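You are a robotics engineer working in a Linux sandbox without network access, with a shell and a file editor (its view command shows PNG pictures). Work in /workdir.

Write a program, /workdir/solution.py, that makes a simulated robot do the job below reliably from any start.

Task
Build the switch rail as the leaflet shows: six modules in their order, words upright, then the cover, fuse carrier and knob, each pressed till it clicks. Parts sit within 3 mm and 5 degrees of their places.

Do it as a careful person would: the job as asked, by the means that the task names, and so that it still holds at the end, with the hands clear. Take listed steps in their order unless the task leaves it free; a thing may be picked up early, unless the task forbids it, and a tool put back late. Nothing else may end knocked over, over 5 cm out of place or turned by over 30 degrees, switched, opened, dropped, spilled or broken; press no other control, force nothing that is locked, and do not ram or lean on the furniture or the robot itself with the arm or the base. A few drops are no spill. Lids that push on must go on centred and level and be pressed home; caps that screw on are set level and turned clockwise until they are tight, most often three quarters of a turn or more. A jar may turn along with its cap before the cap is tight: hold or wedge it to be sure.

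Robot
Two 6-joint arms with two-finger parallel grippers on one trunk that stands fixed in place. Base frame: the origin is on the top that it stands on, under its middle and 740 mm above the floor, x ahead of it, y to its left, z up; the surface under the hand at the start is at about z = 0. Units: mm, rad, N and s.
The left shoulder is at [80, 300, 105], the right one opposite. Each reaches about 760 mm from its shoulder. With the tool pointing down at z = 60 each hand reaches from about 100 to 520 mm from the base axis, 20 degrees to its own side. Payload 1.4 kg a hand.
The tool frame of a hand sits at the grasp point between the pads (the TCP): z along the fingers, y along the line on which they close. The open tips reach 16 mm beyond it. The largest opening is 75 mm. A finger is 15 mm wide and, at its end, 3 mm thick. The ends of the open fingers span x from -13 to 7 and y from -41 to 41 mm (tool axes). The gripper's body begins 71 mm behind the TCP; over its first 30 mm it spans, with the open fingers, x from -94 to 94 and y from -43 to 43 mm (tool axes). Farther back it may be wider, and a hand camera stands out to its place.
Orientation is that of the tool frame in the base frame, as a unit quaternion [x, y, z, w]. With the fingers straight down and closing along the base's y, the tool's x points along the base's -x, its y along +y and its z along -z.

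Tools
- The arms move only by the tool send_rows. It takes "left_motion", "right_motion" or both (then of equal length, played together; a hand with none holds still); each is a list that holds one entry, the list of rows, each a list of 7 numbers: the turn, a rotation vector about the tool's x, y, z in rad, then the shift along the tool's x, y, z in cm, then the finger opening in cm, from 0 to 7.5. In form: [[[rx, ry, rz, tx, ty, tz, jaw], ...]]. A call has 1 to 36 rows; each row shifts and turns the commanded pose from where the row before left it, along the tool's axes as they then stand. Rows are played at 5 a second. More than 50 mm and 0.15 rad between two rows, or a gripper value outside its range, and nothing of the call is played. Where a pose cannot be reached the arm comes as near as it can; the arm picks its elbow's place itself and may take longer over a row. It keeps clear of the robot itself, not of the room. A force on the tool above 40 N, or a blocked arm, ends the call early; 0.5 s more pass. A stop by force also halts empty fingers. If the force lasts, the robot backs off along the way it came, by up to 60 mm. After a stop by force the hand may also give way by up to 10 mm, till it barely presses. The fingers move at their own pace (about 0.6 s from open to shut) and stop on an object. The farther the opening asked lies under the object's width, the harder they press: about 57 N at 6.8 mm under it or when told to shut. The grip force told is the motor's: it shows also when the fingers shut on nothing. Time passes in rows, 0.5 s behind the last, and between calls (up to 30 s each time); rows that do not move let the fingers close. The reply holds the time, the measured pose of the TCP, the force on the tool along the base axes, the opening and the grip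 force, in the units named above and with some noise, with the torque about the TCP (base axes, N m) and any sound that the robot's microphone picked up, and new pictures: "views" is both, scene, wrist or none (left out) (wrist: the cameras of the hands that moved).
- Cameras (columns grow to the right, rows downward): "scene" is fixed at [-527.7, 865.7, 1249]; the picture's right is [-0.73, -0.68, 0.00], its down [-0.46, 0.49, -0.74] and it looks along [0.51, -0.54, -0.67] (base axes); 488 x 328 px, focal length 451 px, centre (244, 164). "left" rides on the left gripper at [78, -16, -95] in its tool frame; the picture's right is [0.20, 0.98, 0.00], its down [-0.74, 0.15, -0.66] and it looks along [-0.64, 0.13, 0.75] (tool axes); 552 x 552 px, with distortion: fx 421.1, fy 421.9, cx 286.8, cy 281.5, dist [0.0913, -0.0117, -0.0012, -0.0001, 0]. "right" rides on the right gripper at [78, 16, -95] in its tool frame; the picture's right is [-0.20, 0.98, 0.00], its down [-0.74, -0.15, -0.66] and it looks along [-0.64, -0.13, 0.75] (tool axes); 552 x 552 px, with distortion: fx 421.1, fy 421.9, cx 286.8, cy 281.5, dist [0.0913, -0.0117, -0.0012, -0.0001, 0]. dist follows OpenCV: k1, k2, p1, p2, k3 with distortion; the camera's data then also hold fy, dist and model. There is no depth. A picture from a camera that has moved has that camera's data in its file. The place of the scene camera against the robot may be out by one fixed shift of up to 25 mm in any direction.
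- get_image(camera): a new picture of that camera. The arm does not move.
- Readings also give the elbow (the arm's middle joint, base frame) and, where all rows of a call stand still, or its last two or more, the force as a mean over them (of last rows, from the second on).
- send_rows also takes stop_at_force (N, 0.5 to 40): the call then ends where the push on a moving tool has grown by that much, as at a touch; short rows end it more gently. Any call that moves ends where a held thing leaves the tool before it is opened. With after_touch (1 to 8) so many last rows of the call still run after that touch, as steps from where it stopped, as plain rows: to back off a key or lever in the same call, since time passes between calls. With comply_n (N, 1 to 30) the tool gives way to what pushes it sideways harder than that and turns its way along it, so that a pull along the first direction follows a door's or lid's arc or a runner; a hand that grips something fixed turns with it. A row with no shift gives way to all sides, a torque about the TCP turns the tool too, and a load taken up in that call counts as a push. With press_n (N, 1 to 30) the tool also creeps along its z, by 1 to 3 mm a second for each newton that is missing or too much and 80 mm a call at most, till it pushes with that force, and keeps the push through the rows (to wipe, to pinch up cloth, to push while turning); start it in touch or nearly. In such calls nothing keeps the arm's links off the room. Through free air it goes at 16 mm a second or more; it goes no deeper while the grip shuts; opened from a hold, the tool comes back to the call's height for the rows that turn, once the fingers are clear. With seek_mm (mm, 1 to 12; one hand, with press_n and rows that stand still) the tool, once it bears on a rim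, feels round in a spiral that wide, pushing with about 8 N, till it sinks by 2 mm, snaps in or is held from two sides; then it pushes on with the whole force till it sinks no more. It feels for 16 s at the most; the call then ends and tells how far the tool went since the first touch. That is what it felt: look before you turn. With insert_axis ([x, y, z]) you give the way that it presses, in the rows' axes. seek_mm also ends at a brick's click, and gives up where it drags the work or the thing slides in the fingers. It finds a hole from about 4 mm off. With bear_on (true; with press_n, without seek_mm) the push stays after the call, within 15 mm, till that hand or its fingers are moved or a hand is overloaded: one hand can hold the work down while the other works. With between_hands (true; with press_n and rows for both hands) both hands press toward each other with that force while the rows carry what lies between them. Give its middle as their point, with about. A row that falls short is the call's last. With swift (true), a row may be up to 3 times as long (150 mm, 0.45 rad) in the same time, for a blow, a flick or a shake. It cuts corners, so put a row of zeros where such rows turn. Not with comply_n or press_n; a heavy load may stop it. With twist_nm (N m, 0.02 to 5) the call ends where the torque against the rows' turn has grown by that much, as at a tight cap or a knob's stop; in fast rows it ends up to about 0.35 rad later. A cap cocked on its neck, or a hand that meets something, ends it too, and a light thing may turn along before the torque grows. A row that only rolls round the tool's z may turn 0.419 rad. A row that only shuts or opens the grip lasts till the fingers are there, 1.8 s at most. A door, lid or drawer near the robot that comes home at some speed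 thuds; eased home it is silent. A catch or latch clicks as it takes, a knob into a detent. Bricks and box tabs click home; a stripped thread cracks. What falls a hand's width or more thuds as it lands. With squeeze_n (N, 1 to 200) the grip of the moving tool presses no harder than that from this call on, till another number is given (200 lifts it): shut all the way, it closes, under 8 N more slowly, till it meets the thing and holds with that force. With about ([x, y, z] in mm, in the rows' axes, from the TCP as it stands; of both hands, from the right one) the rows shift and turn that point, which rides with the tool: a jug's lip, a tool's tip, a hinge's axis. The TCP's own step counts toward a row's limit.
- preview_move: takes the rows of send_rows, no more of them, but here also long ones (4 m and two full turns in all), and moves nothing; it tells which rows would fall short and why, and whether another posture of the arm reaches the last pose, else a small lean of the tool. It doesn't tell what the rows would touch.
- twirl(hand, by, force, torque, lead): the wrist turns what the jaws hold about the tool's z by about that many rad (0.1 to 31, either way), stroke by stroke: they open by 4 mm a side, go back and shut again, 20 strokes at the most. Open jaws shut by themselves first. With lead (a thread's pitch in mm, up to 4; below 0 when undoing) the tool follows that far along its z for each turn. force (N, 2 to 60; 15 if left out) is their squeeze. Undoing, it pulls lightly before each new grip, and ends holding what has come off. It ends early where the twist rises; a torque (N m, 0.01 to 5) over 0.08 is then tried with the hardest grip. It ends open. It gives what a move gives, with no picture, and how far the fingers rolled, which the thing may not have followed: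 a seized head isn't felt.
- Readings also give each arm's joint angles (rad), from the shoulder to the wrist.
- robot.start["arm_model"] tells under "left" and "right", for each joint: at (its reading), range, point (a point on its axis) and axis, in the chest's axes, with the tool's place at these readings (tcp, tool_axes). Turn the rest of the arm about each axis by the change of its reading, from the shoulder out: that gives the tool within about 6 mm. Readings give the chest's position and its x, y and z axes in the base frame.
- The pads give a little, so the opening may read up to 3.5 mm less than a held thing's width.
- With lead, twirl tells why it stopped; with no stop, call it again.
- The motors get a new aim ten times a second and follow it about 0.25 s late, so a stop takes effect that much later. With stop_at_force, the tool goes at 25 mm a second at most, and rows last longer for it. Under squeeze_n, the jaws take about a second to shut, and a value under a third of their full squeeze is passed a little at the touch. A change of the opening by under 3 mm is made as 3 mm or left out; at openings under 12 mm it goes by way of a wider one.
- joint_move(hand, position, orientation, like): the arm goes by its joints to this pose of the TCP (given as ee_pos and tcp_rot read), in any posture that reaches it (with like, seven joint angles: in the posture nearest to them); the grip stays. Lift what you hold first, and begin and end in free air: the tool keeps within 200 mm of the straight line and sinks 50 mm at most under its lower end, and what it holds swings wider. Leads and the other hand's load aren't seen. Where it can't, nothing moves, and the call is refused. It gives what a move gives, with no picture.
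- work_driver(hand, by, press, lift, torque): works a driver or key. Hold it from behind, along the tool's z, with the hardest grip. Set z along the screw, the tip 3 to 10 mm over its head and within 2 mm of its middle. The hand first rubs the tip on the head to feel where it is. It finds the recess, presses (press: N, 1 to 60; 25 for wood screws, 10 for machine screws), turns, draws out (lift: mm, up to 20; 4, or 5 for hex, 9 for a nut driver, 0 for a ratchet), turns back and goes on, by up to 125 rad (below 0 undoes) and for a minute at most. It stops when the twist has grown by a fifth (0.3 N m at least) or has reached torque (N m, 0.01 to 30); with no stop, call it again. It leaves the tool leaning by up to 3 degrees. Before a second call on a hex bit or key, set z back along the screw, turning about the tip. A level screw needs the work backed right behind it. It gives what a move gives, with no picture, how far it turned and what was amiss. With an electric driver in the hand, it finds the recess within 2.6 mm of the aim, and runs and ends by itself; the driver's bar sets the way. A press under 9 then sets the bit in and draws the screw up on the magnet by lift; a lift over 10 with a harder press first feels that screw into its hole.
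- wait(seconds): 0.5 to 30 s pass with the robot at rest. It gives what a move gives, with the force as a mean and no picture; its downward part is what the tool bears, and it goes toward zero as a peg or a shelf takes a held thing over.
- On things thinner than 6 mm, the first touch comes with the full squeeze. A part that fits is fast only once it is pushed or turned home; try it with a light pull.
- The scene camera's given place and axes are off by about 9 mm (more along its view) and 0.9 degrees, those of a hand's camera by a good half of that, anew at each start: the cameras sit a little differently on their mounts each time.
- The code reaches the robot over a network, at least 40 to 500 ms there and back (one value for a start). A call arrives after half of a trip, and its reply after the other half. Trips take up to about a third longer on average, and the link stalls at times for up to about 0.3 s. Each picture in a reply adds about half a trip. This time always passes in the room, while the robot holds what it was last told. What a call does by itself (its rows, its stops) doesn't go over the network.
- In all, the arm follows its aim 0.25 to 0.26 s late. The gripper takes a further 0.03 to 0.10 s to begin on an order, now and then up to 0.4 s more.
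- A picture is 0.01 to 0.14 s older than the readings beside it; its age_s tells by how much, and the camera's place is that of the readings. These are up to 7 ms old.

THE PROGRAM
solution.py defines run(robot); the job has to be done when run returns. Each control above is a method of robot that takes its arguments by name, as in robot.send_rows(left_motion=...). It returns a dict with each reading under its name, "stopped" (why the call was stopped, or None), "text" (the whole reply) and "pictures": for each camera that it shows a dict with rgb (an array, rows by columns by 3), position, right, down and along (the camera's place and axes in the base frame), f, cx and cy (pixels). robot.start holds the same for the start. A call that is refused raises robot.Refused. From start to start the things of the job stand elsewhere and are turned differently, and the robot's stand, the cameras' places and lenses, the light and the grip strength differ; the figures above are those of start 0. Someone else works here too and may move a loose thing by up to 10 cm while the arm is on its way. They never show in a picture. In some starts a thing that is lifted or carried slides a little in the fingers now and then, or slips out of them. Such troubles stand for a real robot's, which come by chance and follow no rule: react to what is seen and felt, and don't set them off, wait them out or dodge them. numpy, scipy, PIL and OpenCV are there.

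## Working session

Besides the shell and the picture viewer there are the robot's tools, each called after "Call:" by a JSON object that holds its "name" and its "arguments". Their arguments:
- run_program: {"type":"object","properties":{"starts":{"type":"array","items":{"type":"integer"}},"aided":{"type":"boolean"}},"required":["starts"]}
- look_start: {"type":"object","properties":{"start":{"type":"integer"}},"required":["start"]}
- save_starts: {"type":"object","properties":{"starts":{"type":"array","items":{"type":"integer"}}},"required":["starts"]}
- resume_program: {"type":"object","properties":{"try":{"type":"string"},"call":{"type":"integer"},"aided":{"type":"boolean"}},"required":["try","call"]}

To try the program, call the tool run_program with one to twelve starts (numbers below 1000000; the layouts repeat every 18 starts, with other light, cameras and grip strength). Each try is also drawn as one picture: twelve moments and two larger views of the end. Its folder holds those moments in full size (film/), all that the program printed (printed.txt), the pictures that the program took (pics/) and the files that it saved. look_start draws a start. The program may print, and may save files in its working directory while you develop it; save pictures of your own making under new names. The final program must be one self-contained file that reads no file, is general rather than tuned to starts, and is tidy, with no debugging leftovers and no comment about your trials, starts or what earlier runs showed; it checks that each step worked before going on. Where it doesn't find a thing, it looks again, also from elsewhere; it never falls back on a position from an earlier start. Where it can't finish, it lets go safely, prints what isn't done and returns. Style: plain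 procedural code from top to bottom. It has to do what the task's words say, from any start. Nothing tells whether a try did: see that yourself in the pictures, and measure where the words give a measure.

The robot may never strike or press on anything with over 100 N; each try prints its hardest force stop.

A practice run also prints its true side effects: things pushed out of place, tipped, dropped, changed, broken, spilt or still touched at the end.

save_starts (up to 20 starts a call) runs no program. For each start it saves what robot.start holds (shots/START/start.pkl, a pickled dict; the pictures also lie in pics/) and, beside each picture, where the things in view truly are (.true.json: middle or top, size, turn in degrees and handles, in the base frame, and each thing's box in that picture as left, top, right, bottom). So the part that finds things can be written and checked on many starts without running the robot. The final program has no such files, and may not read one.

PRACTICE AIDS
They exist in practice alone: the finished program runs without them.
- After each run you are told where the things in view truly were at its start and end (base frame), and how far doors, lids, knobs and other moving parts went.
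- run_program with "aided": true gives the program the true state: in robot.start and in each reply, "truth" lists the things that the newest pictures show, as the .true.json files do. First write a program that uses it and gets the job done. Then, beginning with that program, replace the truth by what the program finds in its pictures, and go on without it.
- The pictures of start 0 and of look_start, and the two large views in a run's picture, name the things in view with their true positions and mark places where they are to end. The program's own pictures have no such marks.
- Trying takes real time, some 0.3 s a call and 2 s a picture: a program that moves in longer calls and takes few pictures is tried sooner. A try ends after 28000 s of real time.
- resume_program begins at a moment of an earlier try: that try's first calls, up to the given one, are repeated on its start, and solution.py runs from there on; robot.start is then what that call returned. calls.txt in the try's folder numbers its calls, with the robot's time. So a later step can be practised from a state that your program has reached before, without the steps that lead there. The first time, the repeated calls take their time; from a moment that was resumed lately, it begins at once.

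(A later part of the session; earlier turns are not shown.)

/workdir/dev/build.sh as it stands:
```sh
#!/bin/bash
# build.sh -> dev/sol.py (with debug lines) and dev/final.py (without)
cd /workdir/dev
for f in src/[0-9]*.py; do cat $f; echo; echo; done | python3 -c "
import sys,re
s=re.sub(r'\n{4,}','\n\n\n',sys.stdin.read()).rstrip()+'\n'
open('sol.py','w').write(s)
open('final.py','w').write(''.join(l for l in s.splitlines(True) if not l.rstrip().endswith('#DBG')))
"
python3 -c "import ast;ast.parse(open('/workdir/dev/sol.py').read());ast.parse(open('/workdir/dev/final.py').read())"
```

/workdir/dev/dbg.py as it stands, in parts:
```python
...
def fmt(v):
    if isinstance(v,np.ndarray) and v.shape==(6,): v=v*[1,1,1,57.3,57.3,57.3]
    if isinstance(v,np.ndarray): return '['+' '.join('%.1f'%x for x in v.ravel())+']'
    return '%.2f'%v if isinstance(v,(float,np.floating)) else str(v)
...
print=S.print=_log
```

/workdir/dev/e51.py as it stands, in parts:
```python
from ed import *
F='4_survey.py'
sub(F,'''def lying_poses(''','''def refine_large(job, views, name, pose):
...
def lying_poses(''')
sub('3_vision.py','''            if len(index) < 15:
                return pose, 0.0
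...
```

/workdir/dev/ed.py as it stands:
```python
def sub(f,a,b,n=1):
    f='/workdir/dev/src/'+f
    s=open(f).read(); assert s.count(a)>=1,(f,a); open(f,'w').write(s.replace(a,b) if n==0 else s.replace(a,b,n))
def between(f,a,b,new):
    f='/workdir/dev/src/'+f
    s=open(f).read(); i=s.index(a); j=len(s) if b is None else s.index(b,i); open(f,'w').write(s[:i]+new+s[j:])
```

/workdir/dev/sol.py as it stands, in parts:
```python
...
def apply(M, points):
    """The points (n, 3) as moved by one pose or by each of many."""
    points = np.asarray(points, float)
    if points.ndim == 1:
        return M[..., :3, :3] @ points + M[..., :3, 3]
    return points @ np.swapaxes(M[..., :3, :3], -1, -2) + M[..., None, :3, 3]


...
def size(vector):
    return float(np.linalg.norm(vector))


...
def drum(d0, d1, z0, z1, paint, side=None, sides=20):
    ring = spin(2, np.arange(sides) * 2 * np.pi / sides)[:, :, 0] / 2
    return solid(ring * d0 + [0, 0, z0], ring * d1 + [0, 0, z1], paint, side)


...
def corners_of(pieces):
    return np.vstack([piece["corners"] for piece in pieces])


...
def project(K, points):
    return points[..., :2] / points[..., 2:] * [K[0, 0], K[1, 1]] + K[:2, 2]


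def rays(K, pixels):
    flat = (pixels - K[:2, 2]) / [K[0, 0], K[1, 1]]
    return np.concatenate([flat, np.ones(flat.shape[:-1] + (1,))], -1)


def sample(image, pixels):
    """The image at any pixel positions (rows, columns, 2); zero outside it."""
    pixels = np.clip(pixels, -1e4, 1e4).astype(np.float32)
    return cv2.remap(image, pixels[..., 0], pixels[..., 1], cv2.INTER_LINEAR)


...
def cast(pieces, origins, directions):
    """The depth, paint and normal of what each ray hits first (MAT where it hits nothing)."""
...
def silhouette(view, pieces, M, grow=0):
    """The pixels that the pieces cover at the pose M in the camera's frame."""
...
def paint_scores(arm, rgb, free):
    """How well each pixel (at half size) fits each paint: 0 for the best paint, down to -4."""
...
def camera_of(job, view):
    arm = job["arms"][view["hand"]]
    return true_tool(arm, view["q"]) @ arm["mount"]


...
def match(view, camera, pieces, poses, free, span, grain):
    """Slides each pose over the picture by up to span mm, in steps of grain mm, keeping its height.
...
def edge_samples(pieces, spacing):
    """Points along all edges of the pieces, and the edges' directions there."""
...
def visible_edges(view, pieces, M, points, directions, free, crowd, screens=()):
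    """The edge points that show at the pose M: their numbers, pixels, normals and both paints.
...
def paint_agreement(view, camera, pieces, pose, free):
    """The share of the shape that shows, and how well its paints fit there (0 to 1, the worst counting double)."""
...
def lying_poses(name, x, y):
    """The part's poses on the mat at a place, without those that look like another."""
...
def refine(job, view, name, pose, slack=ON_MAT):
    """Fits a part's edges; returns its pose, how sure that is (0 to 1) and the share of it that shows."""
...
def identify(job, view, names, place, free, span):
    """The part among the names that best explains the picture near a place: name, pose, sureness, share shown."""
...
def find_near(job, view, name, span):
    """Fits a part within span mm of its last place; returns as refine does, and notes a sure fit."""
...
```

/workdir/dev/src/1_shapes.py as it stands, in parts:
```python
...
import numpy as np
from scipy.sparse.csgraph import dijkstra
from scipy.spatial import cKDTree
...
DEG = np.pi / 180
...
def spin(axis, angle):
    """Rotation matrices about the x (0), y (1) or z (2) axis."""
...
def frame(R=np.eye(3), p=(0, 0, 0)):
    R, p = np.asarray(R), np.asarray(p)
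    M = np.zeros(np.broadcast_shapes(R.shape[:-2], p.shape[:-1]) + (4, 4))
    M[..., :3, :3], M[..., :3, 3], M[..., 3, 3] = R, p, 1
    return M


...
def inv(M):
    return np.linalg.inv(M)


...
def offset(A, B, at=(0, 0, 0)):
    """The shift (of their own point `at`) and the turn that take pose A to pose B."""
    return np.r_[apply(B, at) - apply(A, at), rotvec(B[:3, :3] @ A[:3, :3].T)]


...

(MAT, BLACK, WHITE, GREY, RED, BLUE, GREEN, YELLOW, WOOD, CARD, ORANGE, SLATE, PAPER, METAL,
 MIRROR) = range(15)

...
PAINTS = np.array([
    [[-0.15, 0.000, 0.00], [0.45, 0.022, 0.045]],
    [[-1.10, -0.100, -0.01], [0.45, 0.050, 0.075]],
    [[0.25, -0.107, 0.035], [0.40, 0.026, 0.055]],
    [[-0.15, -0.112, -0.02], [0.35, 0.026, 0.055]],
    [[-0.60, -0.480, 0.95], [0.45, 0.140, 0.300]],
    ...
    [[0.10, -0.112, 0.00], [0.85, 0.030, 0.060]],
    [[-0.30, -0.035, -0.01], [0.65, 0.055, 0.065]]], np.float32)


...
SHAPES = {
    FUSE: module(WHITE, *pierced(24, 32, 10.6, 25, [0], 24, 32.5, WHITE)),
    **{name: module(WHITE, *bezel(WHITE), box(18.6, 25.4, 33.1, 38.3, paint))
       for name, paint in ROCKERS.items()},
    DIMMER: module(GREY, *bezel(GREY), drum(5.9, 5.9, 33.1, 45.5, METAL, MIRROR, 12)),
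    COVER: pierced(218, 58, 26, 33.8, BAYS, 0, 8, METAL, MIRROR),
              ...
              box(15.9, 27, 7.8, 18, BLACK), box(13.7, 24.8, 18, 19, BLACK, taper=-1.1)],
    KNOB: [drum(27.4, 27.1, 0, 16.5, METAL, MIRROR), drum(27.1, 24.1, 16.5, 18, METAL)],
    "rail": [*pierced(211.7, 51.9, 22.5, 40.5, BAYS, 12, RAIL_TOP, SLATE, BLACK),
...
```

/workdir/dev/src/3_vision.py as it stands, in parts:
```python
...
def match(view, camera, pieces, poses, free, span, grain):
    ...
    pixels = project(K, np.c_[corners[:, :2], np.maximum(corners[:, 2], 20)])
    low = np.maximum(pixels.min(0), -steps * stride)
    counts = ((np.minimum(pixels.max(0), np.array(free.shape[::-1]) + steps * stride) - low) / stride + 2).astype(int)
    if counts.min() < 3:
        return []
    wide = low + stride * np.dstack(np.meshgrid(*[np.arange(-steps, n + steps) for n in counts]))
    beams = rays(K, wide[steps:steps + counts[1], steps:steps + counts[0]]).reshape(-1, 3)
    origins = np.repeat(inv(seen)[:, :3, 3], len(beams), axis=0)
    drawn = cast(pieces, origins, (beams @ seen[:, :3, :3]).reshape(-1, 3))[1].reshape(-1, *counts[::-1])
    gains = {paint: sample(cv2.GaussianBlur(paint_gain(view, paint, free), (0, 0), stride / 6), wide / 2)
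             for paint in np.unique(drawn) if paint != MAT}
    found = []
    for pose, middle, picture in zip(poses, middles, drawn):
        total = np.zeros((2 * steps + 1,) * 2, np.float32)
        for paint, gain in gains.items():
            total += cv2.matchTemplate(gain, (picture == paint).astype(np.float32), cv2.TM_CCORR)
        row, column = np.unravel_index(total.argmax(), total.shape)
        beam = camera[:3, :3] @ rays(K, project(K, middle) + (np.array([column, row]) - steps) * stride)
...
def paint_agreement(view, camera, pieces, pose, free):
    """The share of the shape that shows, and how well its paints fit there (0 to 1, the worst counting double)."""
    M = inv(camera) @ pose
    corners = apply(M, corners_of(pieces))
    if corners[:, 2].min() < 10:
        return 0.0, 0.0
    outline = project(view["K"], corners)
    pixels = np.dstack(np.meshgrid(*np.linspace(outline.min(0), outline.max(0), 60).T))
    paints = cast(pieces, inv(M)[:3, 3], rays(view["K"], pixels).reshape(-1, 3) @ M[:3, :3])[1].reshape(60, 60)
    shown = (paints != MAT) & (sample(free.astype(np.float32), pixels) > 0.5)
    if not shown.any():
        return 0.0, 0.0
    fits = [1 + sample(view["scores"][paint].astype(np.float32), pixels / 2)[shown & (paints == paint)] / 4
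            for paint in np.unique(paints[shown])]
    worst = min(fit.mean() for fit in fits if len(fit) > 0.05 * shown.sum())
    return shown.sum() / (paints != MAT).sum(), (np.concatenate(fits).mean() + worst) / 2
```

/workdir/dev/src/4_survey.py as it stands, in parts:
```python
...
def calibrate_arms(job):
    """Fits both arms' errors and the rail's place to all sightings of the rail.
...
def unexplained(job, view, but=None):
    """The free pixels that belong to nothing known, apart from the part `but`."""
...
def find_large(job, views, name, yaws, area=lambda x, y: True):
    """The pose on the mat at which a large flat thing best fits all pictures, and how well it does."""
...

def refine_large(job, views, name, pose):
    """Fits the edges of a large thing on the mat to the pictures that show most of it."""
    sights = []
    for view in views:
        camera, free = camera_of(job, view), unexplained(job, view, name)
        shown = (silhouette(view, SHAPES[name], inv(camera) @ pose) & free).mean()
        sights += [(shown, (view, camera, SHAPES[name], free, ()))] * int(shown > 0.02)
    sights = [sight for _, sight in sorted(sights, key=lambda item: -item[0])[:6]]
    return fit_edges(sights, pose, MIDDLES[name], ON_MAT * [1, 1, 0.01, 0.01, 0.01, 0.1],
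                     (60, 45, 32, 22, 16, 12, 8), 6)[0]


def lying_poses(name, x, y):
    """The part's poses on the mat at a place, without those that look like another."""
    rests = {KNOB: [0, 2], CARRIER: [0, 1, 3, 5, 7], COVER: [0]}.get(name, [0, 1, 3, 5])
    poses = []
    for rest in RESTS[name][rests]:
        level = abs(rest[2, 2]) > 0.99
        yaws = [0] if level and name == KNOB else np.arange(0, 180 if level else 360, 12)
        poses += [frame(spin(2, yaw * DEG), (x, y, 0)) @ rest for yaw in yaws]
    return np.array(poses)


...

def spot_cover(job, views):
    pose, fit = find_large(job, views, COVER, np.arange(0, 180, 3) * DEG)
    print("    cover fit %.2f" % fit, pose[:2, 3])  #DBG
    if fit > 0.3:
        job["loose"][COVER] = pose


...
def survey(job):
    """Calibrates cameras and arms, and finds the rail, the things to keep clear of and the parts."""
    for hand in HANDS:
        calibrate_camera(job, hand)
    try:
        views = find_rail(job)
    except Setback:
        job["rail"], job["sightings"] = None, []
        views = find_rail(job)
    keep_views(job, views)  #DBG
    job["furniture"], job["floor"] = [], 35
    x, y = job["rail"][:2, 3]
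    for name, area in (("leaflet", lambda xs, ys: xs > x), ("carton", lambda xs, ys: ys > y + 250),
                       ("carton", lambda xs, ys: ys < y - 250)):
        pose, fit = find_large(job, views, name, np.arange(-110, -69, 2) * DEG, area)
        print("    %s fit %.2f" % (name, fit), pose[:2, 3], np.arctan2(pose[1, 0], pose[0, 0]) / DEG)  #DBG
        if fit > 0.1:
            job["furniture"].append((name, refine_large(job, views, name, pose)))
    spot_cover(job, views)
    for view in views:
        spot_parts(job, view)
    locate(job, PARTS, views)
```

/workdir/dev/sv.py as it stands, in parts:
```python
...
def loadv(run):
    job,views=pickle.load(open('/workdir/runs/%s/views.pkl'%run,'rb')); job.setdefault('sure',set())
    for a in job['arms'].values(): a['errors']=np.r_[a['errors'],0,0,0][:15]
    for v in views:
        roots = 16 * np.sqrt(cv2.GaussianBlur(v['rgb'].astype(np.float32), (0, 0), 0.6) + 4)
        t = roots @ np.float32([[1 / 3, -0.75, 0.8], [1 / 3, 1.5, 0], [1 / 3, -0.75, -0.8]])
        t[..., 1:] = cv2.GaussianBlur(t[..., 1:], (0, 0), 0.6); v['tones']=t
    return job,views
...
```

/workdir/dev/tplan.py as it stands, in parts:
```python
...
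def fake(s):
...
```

View /workdir/dev/v/a.png

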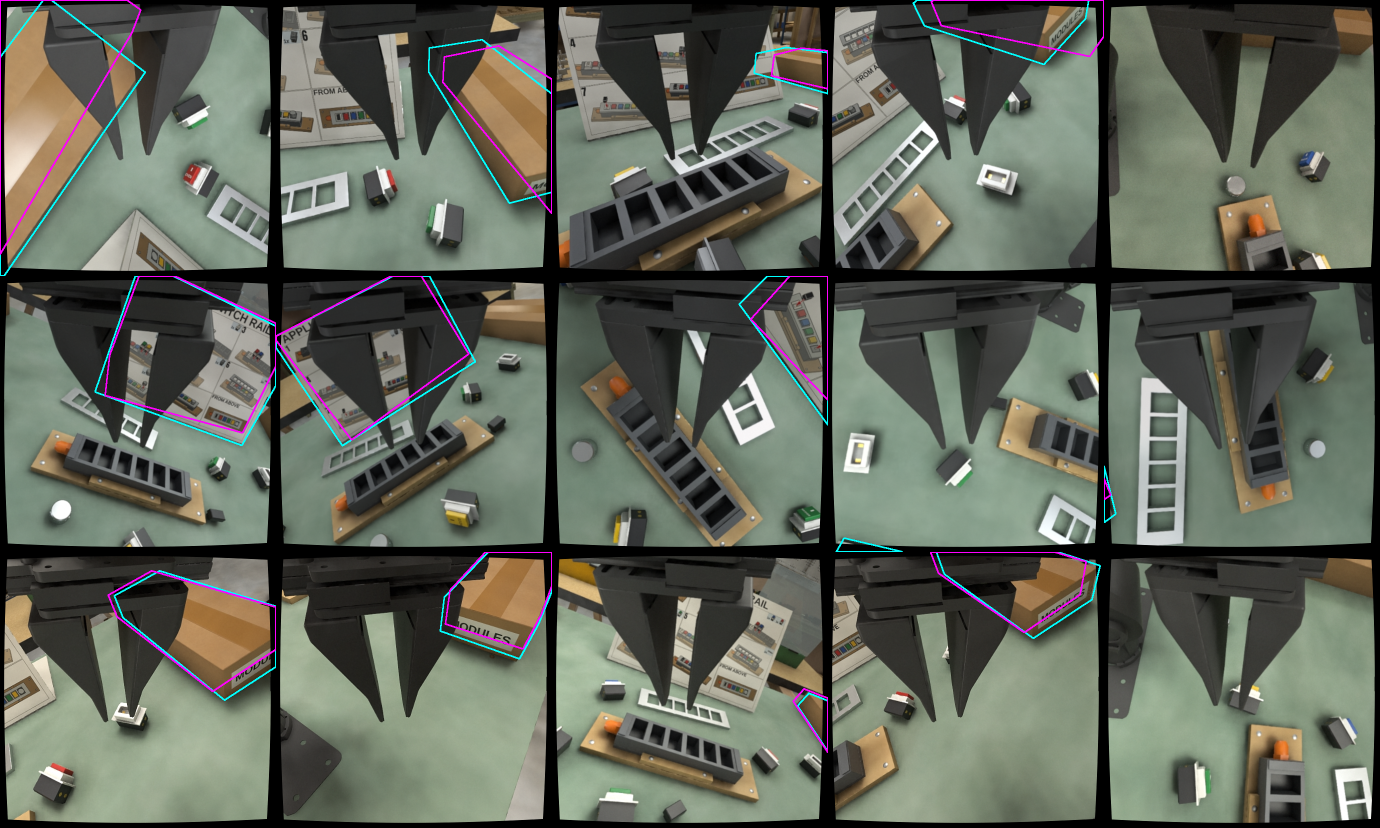

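```bash
cd /workdir/dev; cat > e52.py <<'E'
from ed import *
F='4_survey.py'
between(F,'def refine_large','def lying_poses','''def find_furniture(job, views):
    """Finds the leaflet and the cartons: each outline is to cover its own paint and no mat."""
    job["furniture"], (x, y) = [], job["rail"][:2, 3]
    sights = [(view, inv(camera_of(job, view)), unexplained(job, view)[::2, ::2]) for view in views]
    for name, area in (("leaflet", lambda xs, ys: xs > x), ("carton", lambda xs, ys: ys > y + 250),
                       ("carton", lambda xs, ys: ys < y - 250)):
        paint = SHAPES[name][0]["paints"][0]
        gains = [free * ((view["scores"][paint] > -1) - 2 * (view["scores"][MAT] > -0.2)) for view, _, free in sights]
        first = find_large(job, views, name, np.arange(-105, -74, 5) * DEG, area)[0]
        placed = lambda u: first @ frame(spin(2, u[2] / 200), (u[0], u[1], 0))
        loss = lambda u: -sum(gain[silhouette(view, SHAPES[name], M @ placed(u))[::2, ::2]].sum()
                              for gain, (view, M, _) in zip(gains, sights))
        fit = minimize(loss, np.zeros(3), method="Nelder-Mead",
                       options=dict(initial_simplex=25 * np.eye(4, 3), xatol=1, fatol=50))
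        print("    %s fit %d" % (name, -fit.fun), fit.x, fit.nfev)  #DBG
        if fit.fun < -1500:
            job["furniture"].append((name, placed(fit.x)))


''')
between(F,'    job["furniture"], job["floor"] = [], 35','    spot_cover(job, views)\n    for view','''    find_furniture(job, views)
    job["floor"] = 35
''')
sub('1_shapes.py','from scipy.sparse','from scipy.optimize import minimize\nfrom scipy.sparse')
E
python3 e52.py; ./build.sh
cat > t48.py <<'E'
from sv import *
from builtins import print
import sys
S.print=lambda *a,**k:print(*a,end=' ')
for run in sys.argv[1:]:
    job,views=loadv(run); T=fake(int(run.split('start')[1])%18)
    S.calibrate_arms(job); t0=time.time(); S.find_furniture(job,views); print()
    print(run,[(n,fmt(min((S.offset(t,M) for k,t in T['furniture'] if k==n),key=S.size)[[0,1,5]]*[1,1,57])) for n,M in job['furniture']],'%.1f'%(time.time()-t0))
E
python3 t48.py 024_start4 024_start0 025_start18 025_start19 025_start21 025_start23
```

```text
    leaflet fit 20286 [ 6.85  6.7  -2.34] 40     carton fit 30348 [-19.9   13.91  26.38] 58     carton fit 5019 [ 33.72   6.26 -10.61] 53 
024_start4 [('leaflet', '[3.2 3.2 -0.7]'), ('carton', '[-0.8 4.2 -0.4]'), ('carton', '[-5.8 -0.0 -0.0]')] 6.0
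    leaflet fit 35115 [ -6.16   8.33 -10.04] 47     carton fit 40948 [-5.65 13.95  7.72] 51     carton fit 5068 [ 38.68  11.81 -28.12] 65 
024_start0 [('leaflet', '[4.2 -1.8 0.1]'), ('carton', '[-2.6 2.4 -0.8]'), ('carton', '[-1.7 -4.0 -0.1]')] 7.7
    leaflet fit 14172 [29.47 12.21  5.84] 58     carton fit 9936 [-8.99 12.73 23.77] 57     carton fit 313 [ 76.64  58.36 -57.47] 67 
025_start18 [('leaflet', '[5.7 -2.1 -0.3]'), ('carton', '[-2.9 -1.4 -1.2]')] 5.1
    leaflet fit 29513 [-12.48   9.12  -8.53] 50     carton fit 10733 [-38.11  19.96 -26.37] 51     carton fit 14064 [ 6.43 59.01  6.39] 69 
025_start19 [('leaflet', '[5.0 -1.1 -0.4]'), ('carton', '[-0.8 25.2 -10.5]'), ('carton', '[2.0 -4.4 -0.2]')] 5.0
    leaflet fit 17640 [-0.24 12.63  0.26] 40     carton fit 1758 [-46.48   4.87  45.03] 59     carton fit 2859 [ 78.22  53.13 -51.59] 69 
025_start21 [('leaflet', '[7.1 1.2 0.1]'), ('carton', '[-0.3 3.6 -0.1]'), ('carton', '[36.6 -1.8 -1.8]')] 4.8
    leaflet fit 7378 [ 7.69 10.93  5.09] 47     carton fit 11043 [ 7.19 12.   -8.13] 45     carton fit 216 [41.67 28.22 25.9 ] 61 
025_start23 [('leaflet', '[5.4 -1.3 -0.5]'), ('carton', '[-2.0 2.8 -0.3]')] 4.9
```

```bash
cd /workdir/dev; cat > t50.py <<'E'
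from sv import *
from builtins import print
import sys
name={'k':S.KNOB,'d':S.DIMMER,'f':S.FUSE,'c':S.CARRIER}[sys.argv[1]]
ims=[]
for run in ('024_start4','024_start0','025_start18','025_start19','025_start21','025_start23'):
    job,views=loadv(run); T=fake(int(run.split('start')[1])%18); S.calibrate_arms(job); k=0
    if name not in T['loose']: continue
    M=T['loose'][name]
    for v in sorted(views,key=lambda v:S.size(S.camera_of(job,v)[:3,3]-M[:3,3])):
        cam=S.camera_of(job,v); d=S.size(cam[:3,3]-M[:3,3])
        if d>380 or S.paint_agreement(v,cam,S.SHAPES[name],M,v['free'])[0]<.95: continue
        job['loose']={name:M}; p,sure,shown=S.find_near(job,v,name,15)
        print(run,'%.0f %.2f'%(d,sure),fmt(S.offset(M,p,S.MIDDLES[name])))
        u=S.project(v['K'],S.apply(S.inv(cam)@p,S.MIDDLES[name])); sc=d/421*(7 if name in(S.KNOB,S.CARRIER) else 4.2)
        A=np.array([[-sc,0,137+sc*u[0]],[0,-sc,137+sc*u[1]]]); im=cv2.warpAffine(v['rgb'],A,(275,275),flags=cv2.INTER_CUBIC)
        P,D=S.edge_samples(S.SHAPES[name],2.5); px=S.visible_edges(v,S.SHAPES[name],S.inv(cam)@p,P,D,v['free'],0)[1]
        for w in px@A[:,:2].T+A[:,2]: cv2.circle(im,tuple(np.round(w).astype(int)),1,(255,0,255),-1)
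        ims.append(im[...,::-1]); k+=1
        if k==2: break
while len(ims)%6: ims.append(ims[0]*0)
cv2.imwrite('v/a.png',np.vstack([np.hstack(ims[i:i+6]) for i in range(0,len(ims),6)]))
E
python3 t50.py k
```

```text
024_start4 310 0.88 [1.3 2.7 -9.4 -0.2 0.2 0.0]
024_start0 258 0.88 [-3.6 2.0 -9.6 -0.3 0.1 -0.0]
024_start0 272 0.69 [0.9 -0.3 -1.1 0.4 -0.4 -0.0]
025_start18 261 0.94 [-3.7 0.9 -10.1 0.0 -0.4 0.0]
025_start18 278 0.94 [-1.7 4.9 -8.0 -0.1 -0.3 -5.0]
025_start19 313 0.82 [0.1 0.4 -3.0 -0.4 0.2 -0.0]
025_start19 328 0.80 [-1.1 2.7 -1.6 1.1 0.3 -0.0]
025_start21 242 0.73 [0.5 1.3 -2.6 -0.3 1.0 0.0]
025_start23 281 0.94 [-2.7 2.3 -9.9 -0.2 -0.8 -5.0]
025_start23 314 0.78 [0.0 -0.8 -6.3 -0.6 -1.2 0.0]
```

View /workdir/dev/v/a.png

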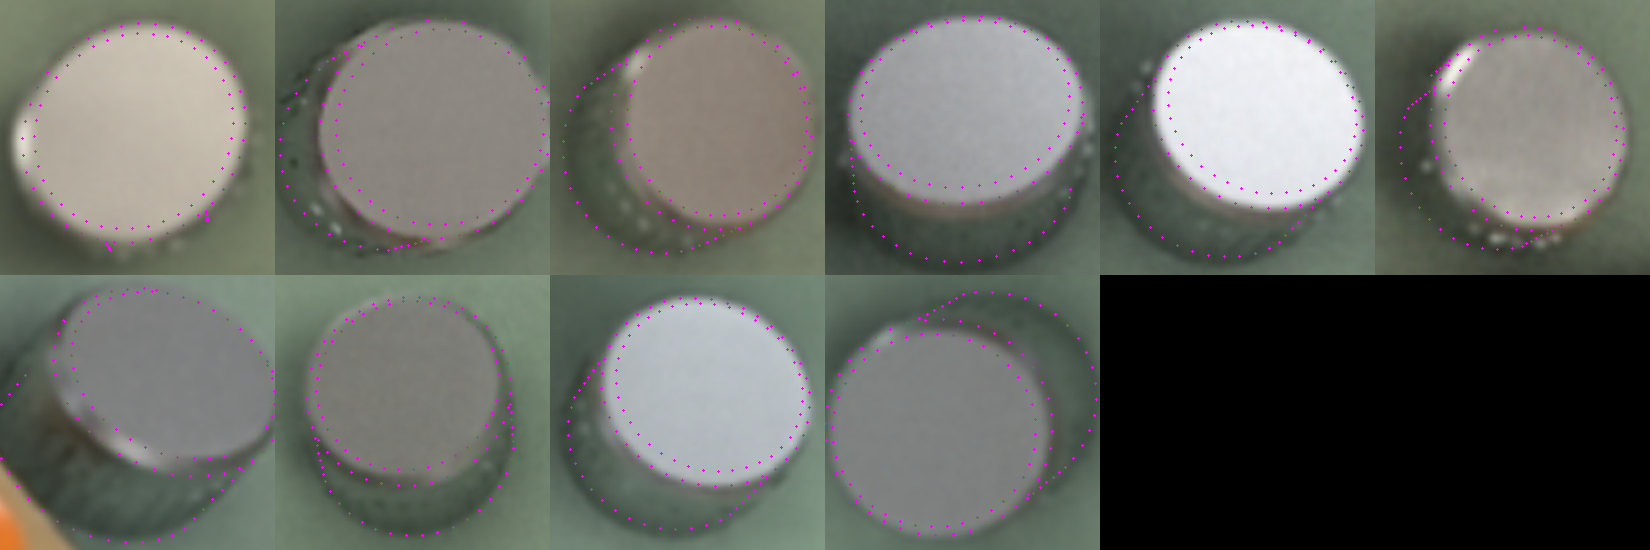

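```bash
cd /workdir/dev; ls ../runs/02[123]_start7/tr | head -40 | tr '\n' ' '; cat > t51.py <<'E'
from sv import *
from builtins import print
cases=[]
for run in ('024_start4','024_start0','025_start18','025_start19','025_start21','025_start23'):
    job,views=loadv(run); T=fake(int(run.split('start')[1])%18); S.calibrate_arms(job); M=T['loose'][S.KNOB]
    for v in views:
        cam=S.camera_of(job,v); d=S.size(cam[:3,3]-M[:3,3])
        if d<380 and S.paint_agreement(v,cam,S.SHAPES[S.KNOB],M,v['free'])[0]>.95: cases.append((job,v,M))
for top in (24.5,25,25.5,26):
  for zc in (16.8,):
    S.SHAPES[S.KNOB]=[S.drum(27.4,27.2,0,zc,S.METAL,S.MIRROR),S.drum(27.2,top,zc,18,S.METAL,S.MIRROR)]
    r=[]
    for job,v,M in cases:
        job['loose']={S.KNOB:M}; p,sure,shown=S.find_near(job,v,S.KNOB,15); r.append((S.offset(M,p,S.MIDDLES[S.KNOB])[2],sure))
    r=np.array(r); print(top,zc,len(r),np.median(r,0),r.std(0),np.sort(r[:,0]).round(0))
E
python3 t51.py
```

```text
../runs/021_start7/tr: 001.pkl 001_right_track.jpg 002.pkl 002_right_track.jpg 003.pkl 003_right_track.jpg 004.pkl 004_right_track.jpg 005.pkl 005_right_track.jpg 006.pkl 006_right_track.jpg 007.pkl 007_right_track.jpg 008.pkl 008_left_track.jpg 009.pkl 009_left_track.jpg 010.pkl 010_left_track.jpg 011.pkl 011_left_track.jpg 012.pkl 012_left_track.jpg 013.pkl 013_left_track.jpg 014.pkl 014_left_track.jpg  ../runs/023_start7/tr: 001.pkl 001_right_track.jpg 002.pkl 002_right_track.jpg 003.pkl 003_right_load.jpg 004.pkl 004_right_track.jpg 005.pkl 24.5 16.8 29 [0.53 0.83] [1.57 0.09] [-3. -2. -2. -2. -1. -1. -1. -0. -0. -0.  0.  0.  0.  0.  1.  1.  1.  1.  1.  1.  1.  1.  1.  2.  2.  2.  3.  3.  4.]
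25 16.8 29 [-0.24  0.88] [1.71 0.07] [-4. -3. -3. -3. -2. -1. -1. -1. -1. -1. -1. -0. -0. -0. -0.  0.  0.  0.  1.  1.  1.  1.  1.  1.  2.  2.  2.  3.  4.]
25.5 16.8 29 [-1.34  0.89] [1.69 0.06] [-5. -5. -4. -4. -3. -3. -2. -2. -2. -2. -2. -2. -2. -1. -1. -1. -1. -1. -1. -1. -1. -1. -0.  0.  0.  0.  0.  0.  3.]
26 16.8 29 [-2.85  0.89] [1.84 0.05] [-7. -7. -6. -5. -5. -5. -4. -4. -4. -3. -3. -3. -3. -3. -3. -3. -3. -3. -3. -3. -2. -2. -2. -2. -2. -1. -1. -1.  1.]
```

```bash
cd /workdir/dev; python3 - <<'E'
from ed import *
sub('1_shapes.py','[drum(27.4, 27.1, 0, 16.5, METAL, MIRROR), drum(27.1, 24.1, 16.5, 18, METAL)]','[drum(27.4, 27.2, 0, 16.8, METAL, MIRROR), drum(27.2, 24.9, 16.8, 18, METAL, MIRROR)]')
E
./build.sh; python3 t50.py d
```

```text
024_start4 298 0.77 [2.6 1.5 -1.0 0.3 -0.2 -0.4]
024_start4 363 0.55 [2.9 1.9 0.2 0.6 -0.4 -0.3]
024_start0 274 0.73 [-3.0 3.4 -3.4 0.2 0.5 -0.3]
024_start0 326 0.81 [-4.7 5.7 -4.4 0.3 0.5 -0.2]
025_start18 325 0.71 [-6.2 0.7 -6.7 0.0 1.0 -1.2]
025_start18 369 0.54 [-10.0 3.4 -3.5 0.1 0.7 -0.3]
025_start19 247 0.83 [0.7 -1.1 1.0 0.3 0.3 -0.1]
025_start19 258 0.79 [0.9 0.4 0.7 0.0 0.3 0.4]
025_start21 282 0.72 [-1.0 0.6 -0.8 -0.1 0.3 0.2]
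```

View /workdir/dev/v/a.png

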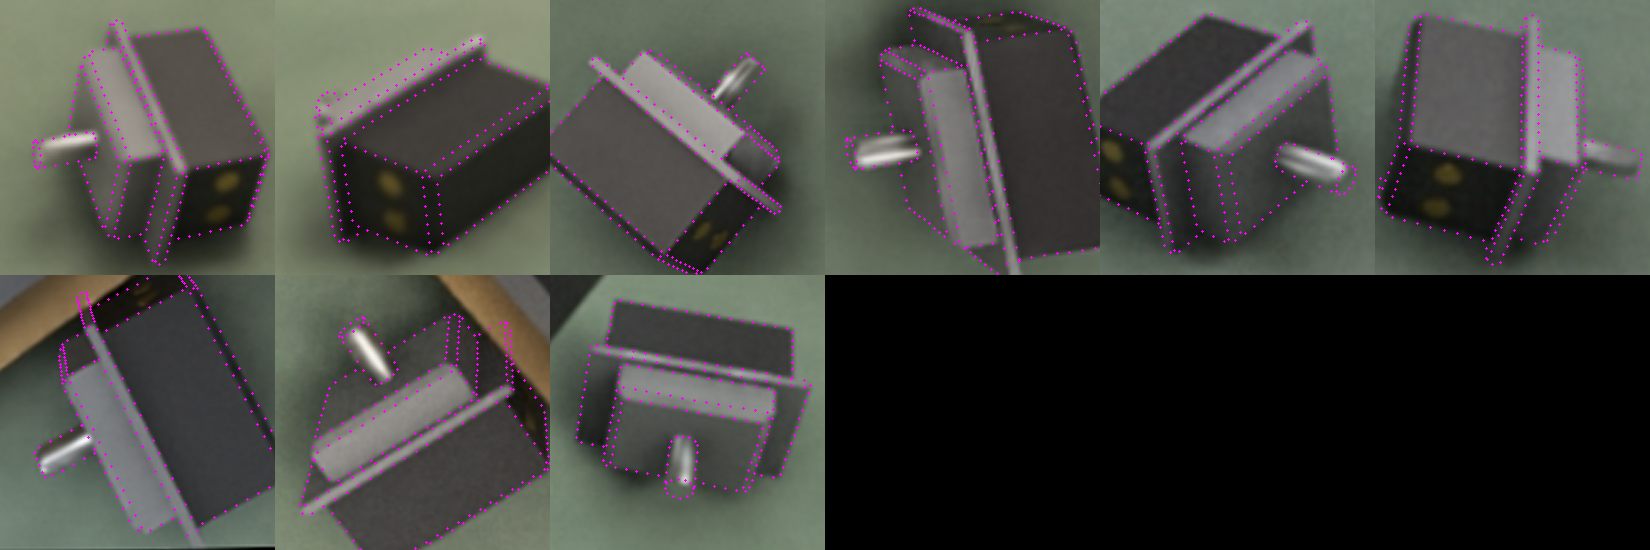

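```bash
cd /workdir/dev; cat > bench.py <<'E'
from sv import *
from builtins import print
import sys
from collections import defaultdict
RUNS=('024_start4','024_start0','025_start18','025_start19','025_start21','025_start23')
def cases(runs=RUNS,names=None):
    for run in runs:
        job,views=loadv(run); T=fake(int(run.split('start')[1])%18); S.calibrate_arms(job); job['furniture']=T['furniture']
        for i,v in enumerate(views):
            v['scores']=S.paint_scores(job['arms'][v['hand']],v['rgb'],v['free']); cam=S.camera_of(job,v)
            for n,M in T['loose'].items():
                if n==S.COVER or (names and n not in names): continue
                job['loose']={k:m for k,m in T['loose'].items() if k==S.COVER}
                free=S.unexplained(job,v)
                if S.size(cam[:3,3]-M[:3,3])<450 and S.paint_agreement(v,cam,S.SHAPES[n],M,free)[0]>.85: yield run,i,job,v,n,M,free
def bench(names=None,verbose=True):
    rng=np.random.default_rng(0); st=defaultdict(list); t0=time.time()
    for run,i,job,v,n,M,free in cases(names=names):
        c=S.apply(M,S.MIDDLES[n])+rng.normal(0,5,3)
        name,pose,sure,shown=S.identify(job,v,[n if n in S.ROCKERS else S.MODULES[1],S.FUSE,S.DIMMER,S.CARRIER,S.KNOB],c,free,20)
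        ok=name is not None and (name==n or (name in S.MODULES and n in S.MODULES)) and S.size(S.apply(pose,[0,0,15])-S.apply(M,[0,0,15]))<14 and pose[:3,2]@M[:3,2]>.95
        k='good' if ok and sure>.55 and name==n else 'name' if ok and sure>.55 else 'weak' if ok else 'WRONG' if sure>.55 else 'miss'
        st[n[:6]].append(k)
        if verbose and k!='good': print('  ',run,i,n[:6],k,name and name[:6],'%.2f'%sure,'d%.0f'%S.size(S.camera_of(job,v)[:3,3]-M[:3,3]))
    for n,l in st.items(): print(n,{k:l.count(k) for k in set(l)})
    print('time',time.time()-t0)
if __name__=='__main__': bench()
E
python3 bench.py
```

```text
   024_start4 2 grey d miss grey d 0.37 d298
   024_start4 6 fuse c WRONG fuse c 0.71 d337
   024_start4 13 blue f miss grey d 0.37 d366
   024_start4 17 grey d weak grey d 0.54 d363
   024_start0 2 knob WRONG knob 0.82 d428
   024_start0 16 grey d miss grey d 0.24 d334
   024_start0 17 grey d miss grey d 0.31 d274
   025_start18 0 grey d miss knob 0.46 d395
   025_start18 1 grey d miss grey d 0.36 d325
   025_start18 4 grey d miss grey d 0.45 d369
   025_start18 5 grey d miss grey d 0.32 d338
   025_start18 11 red ov miss white  0.35 d311
   025_start19 2 yellow miss grey d 0.36 d356
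   025_start19 7 grey d miss grey d 0.24 d340
   025_start21 2 fuse c miss fuse c 0.53 d317
   025_start21 17 fuse c WRONG fuse c 0.81 d270
   025_start21 19 fuse c miss knob 0.50 d339
knob {'good': 34, 'WRONG': 1}
grey d {'good': 8, 'weak': 1, 'miss': 8}
white  {'good': 8}
yellow {'good': 13, 'miss': 1}
blue f {'good': 15, 'miss': 1}
green  {'good': 23}
fuse c {'good': 15, 'WRONG': 2, 'miss': 2}
red ov {'good': 9, 'miss': 1}
time 116.8533284664154
```

```bash
cd /workdir/dev; cat > t52.py <<'E'
from bench import *
# colour statistics of each paint's faces, lit (facing up) and shaded
st=defaultdict(list)
for run,i,job,v,n,M,free in cases():
    cam=S.camera_of(job,v); job['loose'][n]=M
    if S.size(cam[:3,3]-M[:3,3])>340: continue
    p,sure,_=S.find_near(job,v,n,15)
    if sure<.65: continue
    C=S.inv(cam)@p; o=S.project(v['K'],S.apply(C,S.corners_of(S.SHAPES[n]))); px=np.dstack(np.meshgrid(*np.linspace(o.min(0),o.max(0),40).T))
    d,paint,nr=S.cast(S.SHAPES[n],S.inv(C)[:3,3],S.rays(v['K'],px).reshape(-1,3)@C[:3,:3])
    logs=np.log(cv2.pyrDown(v['rgb'].astype(np.float32))+8); col=S.sample(logs@np.float32([[1/3,-.5,1],[1/3,1,0],[1/3,-.5,-1]]),px/2).reshape(-1,3)-job['arms'][v['hand']]['mat']
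    key=(paint*2+((nr@p[:3,:3].T)[:,2]>.5)).reshape(40,40).astype(np.uint8); pure=(cv2.erode(key,np.ones((3,3)))==cv2.dilate(key,np.ones((3,3)))).ravel()&(S.sample(v['free'].astype(np.float32),px).ravel()>.9)
    for k in np.unique(key): st[k].append(col[pure&(key.ravel()==k)])
names='MAT BLACK WHITE GREY RED BLUE GREEN YELLOW WOOD CARD ORANGE SLATE PAPER METAL MIRROR'.split()
np.set_printoptions(precision=3,suppress=True)
for k in sorted(st):
    c=np.vstack(st[k])
    if len(c)>20: print(names[k//2],'lit' if k%2 else 'shade',len(c),c.mean(0),c.std(0),'model',S.PAINTS[k//2].ravel())
E
python3 t52.py
```

```text
MAT shade 27905 [-0.235 -0.002  0.008] [0.255 0.013 0.076] model [-0.15   0.     0.     0.45   0.022  0.045]
BLACK shade 2508 [-1.165 -0.012  0.077] [0.231 0.035 0.143] model [-1.1   -0.1   -0.01   0.45   0.05   0.075]
BLACK lit 22600 [-0.567 -0.118 -0.004] [0.184 0.01  0.014] model [-1.1   -0.1   -0.01   0.45   0.05   0.075]
WHITE shade 1203 [-0.245 -0.079  0.048] [0.232 0.014 0.019] model [ 0.25  -0.107  0.035  0.4    0.026  0.055]
WHITE lit 5086 [ 0.484 -0.108  0.028] [0.111 0.017 0.052] model [ 0.25  -0.107  0.035  0.4    0.026  0.055]
GREY shade 1309 [-0.648 -0.081 -0.017] [0.192 0.013 0.029] model [-0.15  -0.112 -0.02   0.35   0.026  0.055]
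GREY lit 1009 [ 0.111 -0.117 -0.034] [0.109 0.004 0.009] model [-0.15  -0.112 -0.02   0.35   0.026  0.055]
RED shade 146 [-0.699 -0.389  0.818] [0.246 0.109 0.281] model [-0.6  -0.48  0.95  0.45  0.14  0.3 ]
RED lit 72 [-0.057 -0.423  0.724] [0.233 0.109 0.28 ] model [-0.6  -0.48  0.95  0.45  0.14  0.3 ]
BLUE shade 272 [-0.718 -0.152 -0.654] [0.326 0.017 0.223] model [-0.45 -0.17 -0.8   0.45  0.06  0.26]
BLUE lit 211 [-0.188 -0.204 -0.783] [0.151 0.01  0.167] model [-0.45 -0.17 -0.8   0.45  0.06  0.26]
GREEN shade 325 [-0.769  0.358 -0.115] [0.288 0.14  0.065] model [-0.4   0.45 -0.18  0.45  0.17  0.13]
GREEN lit 325 [-0.292  0.422 -0.17 ] [0.111 0.109 0.056] model [-0.4   0.45 -0.18  0.45  0.17  0.13]
YELLOW shade 303 [-0.36   0.399  1.395] [0.142 0.055 0.117] model [-0.35  0.39  1.4   0.45  0.14  0.33]
YELLOW lit 259 [-0.021  0.402  1.399] [0.144 0.157 0.348] model [-0.35  0.39  1.4   0.45  0.14  0.33]
METAL lit 8950 [ 0.24  -0.114 -0.004] [0.2   0.005 0.028] model [ 0.1   -0.112  0.     0.85   0.03   0.06 ]
MIRROR shade 2102 [-0.479  0.002 -0.001] [0.113 0.016 0.034] model [-0.3   -0.035 -0.01   0.65   0.055  0.065]
MIRROR lit 62 [ 0.241 -0.111 -0.021] [0.17  0.005 0.017] model [-0.3   -0.035 -0.01   0.65   0.055  0.065]
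```

```bash
cd /workdir/dev; cat > e53.py <<'E'
from ed import *
sub('1_shapes.py','''(MAT, BLACK, WHITE, GREY, RED, BLUE, GREEN, YELLOW, WOOD, CARD, ORANGE, SLATE, PAPER, METAL,
 MIRROR) = range(15)''','''(MAT, BLACK, WHITE, GREY, RED, BLUE, GREEN, YELLOW, WOOD, CARD, ORANGE, SLATE, PAPER, METAL,
 LIT_BLACK, LIT_WHITE, LIT_GREY, DIM_WHITE, DIM_GREY, MIRROR) = range(20)''')
sub('1_shapes.py','''    [[-0.30, -0.035, -0.01], [0.65, 0.055, 0.065]]], np.float32)
''','''    [[-0.70, -0.115, 0.00], [0.30, 0.035, 0.055]],
    [[0.42, -0.108, 0.03], [0.33, 0.026, 0.055]],
    [[0.05, -0.115, -0.03], [0.28, 0.026, 0.055]],
    [[-0.15, -0.085, 0.045], [0.35, 0.028, 0.055]],
    [[-0.55, -0.085, -0.02], [0.33, 0.030, 0.055]],
    [[-0.30, -0.035, -0.01], [0.65, 0.055, 0.065]]], np.float32)

# What each paint looks like on upright faces and on faces that look up.
SHADES = np.tile(np.arange(len(PAINTS)), (2, 1))
SHADES[:, [BLACK, WHITE, GREY]] = [[BLACK, DIM_WHITE, DIM_GREY], [LIT_BLACK, LIT_WHITE, LIT_GREY]]
''')
sub('3_vision.py','''    drawn = cast(pieces, origins, (beams @ seen[:, :3, :3]).reshape(-1, 3))[1].reshape(-1, *counts[::-1])
''','''    _, drawn, normals = cast(pieces, origins, (beams @ seen[:, :3, :3]).reshape(-1, 3))
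    upward = (normals * np.repeat(poses[:, 2, :3], len(beams), axis=0)).sum(1) > 0.5
    drawn = SHADES[upward.astype(int), drawn].reshape(-1, *counts[::-1])
''')
sub('3_vision.py','''    fits = [1 + sample(view["scores"][paint].astype(np.float32), pixels / 2)[shown & (paints == paint)] / 4
            for paint in np.unique(paints[shown])]''','''    fits = [1 + sample(view["scores"][[paint, *SHADES[:, paint]]].astype(np.float32).max(0), pixels / 2)
            [shown & (paints == paint)] / 4 for paint in np.unique(paints[shown])]''')
E
python3 e53.py; ./build.sh; python3 bench.py
```

```text
   024_start4 6 fuse c WRONG fuse c 0.66 d337
   024_start4 12 fuse c WRONG fuse c 0.86 d347
   024_start4 13 blue f miss grey d 0.38 d366
   024_start4 16 fuse c WRONG fuse c 0.83 d323
   024_start0 2 knob WRONG knob 0.81 d428
   025_start19 2 yellow weak white  0.49 d356
   025_start19 7 grey d weak grey d 0.50 d340
   025_start19 12 fuse c WRONG fuse c 0.80 d385
   025_start21 19 fuse c miss knob 0.49 d339
knob {'WRONG': 1, 'good': 34}
grey d {'weak': 1, 'good': 16}
white  {'good': 8}
yellow {'weak': 1, 'good': 13}
blue f {'miss': 1, 'good': 15}
green  {'good': 23}
fuse c {'WRONG': 4, 'miss': 1, 'good': 14}
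red ov {'good': 10}
time 162.88884615898132
```

```bash
cd /workdir/dev; cat > t53.py <<'E'
from bench import *
for run,i,job,v,n,M,free in cases(names=[S.CARRIER]):
    cam=S.camera_of(job,v); out=[]
    P=S.lying_poses(n,*M[:2,3]); m=S.match(v,cam,S.SHAPES[n],P,free,20,2)
    key=lambda p:tuple(np.round(np.abs(p[2,:3])*10*[1,1,np.sign(p[2,2])]).astype(int))
    seen={}
    for g,p in m: seen.setdefault(key(p),[]).append((g,p))
    for k,l in seen.items():
        r=max(((g,*S.refine(job,v,n,p)) for g,p in l[:2]),key=lambda r:r[2])
        out.append('%s%s %d %.2f'%('*' if k==key(M) else '',''.join(map(str,k)),r[0],r[2]))
    print(run[4:],i,'d%.0f'%S.size(cam[:3,3]-M[:3,3]),' | '.join(out))
E
python3 t53.py
```

```text
start4 6 d337 903 804 0.66 | 1000 713 0.72 | 00-10 718 0.86 | *0010 680 0.99 | 0100 652 0.34
start4 9 d310 *0010 731 0.95 | 00-10 656 0.66 | 1000 661 0.37 | 903 668 0.51 | 0100 572 0.40
start4 12 d347 903 815 0.86 | 00-10 812 0.80 | *0010 762 0.96 | 1000 700 0.69 | 0100 517 0.28
start4 13 d369 00-10 760 0.85 | *0010 732 0.96 | 903 658 0.81 | 1000 591 0.64 | 0100 514 0.29
start4 16 d323 1000 917 0.81 | 903 905 0.69 | *0010 898 0.95 | 00-10 818 0.72 | 0100 537 0.28
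start0 9 d390 *0010 816 0.96 | 1000 736 0.78 | 903 752 0.63 | 0100 637 0.37 | 00-10 640 0.81
start0 23 d328 00-10 683 0.70 | *0010 662 0.90 | 0100 692 0.57 | 1000 595 0.35 | 903 566 0.56
start18 9 d325 *0010 665 0.95 | 00-10 668 0.74 | 0100 596 0.35 | 1000 542 0.49 | 903 520 0.46
start19 7 d324 *0010 536 0.97 | 00-10 548 0.82 | 1000 450 0.65 | 0100 476 0.39 | 903 453 0.59
start19 11 d289 *0010 644 0.91 | 00-10 617 0.49 | 0100 639 0.36 | 903 570 0.52 | 1000 548 0.54
start19 12 d385 00-10 518 0.80 | *0010 455 0.92 | 0100 518 0.45 | 1000 314 0.60 | 903 314 0.66
start19 14 d264 00-10 930 0.65 | *0010 814 0.87 | 0100 814 0.36 | 903 788 0.40 | 1000 786 0.47
start19 15 d422 903 728 0.83 | *0010 679 0.96 | 1000 672 0.74 | 00-10 703 0.84 | 0100 607 0.54
start21 2 d317 00-10 665 0.57 | *0010 632 0.87 | 903 584 0.62 | 1000 557 0.65 | 0100 499 0.33
start21 7 d373 *0010 1030 0.94 | 903 1003 0.76 | 1000 1005 0.63 | 00-10 887 0.83 | 0100 758 0.40
start21 13 d351 903 846 0.70 | *0010 866 0.92 | 00-10 841 0.64 | 1000 760 0.66 | 0100 722 0.40
start21 14 d326 *0010 722 0.91 | 00-10 702 0.60 | 0100 660 0.60 | 1000 562 0.53 | 903 467 0.41
start21 17 d270 1000 884 0.70 | *0010 918 0.92 | 00-10 895 0.81 | 903 883 0.75 | 0100 755 0.45
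start21 19 d339 *0010 396 0.83 | 0100 354 0.44 | 00-10 312 0.46 | 903 254 0.38 | 1000 226 0.56
```

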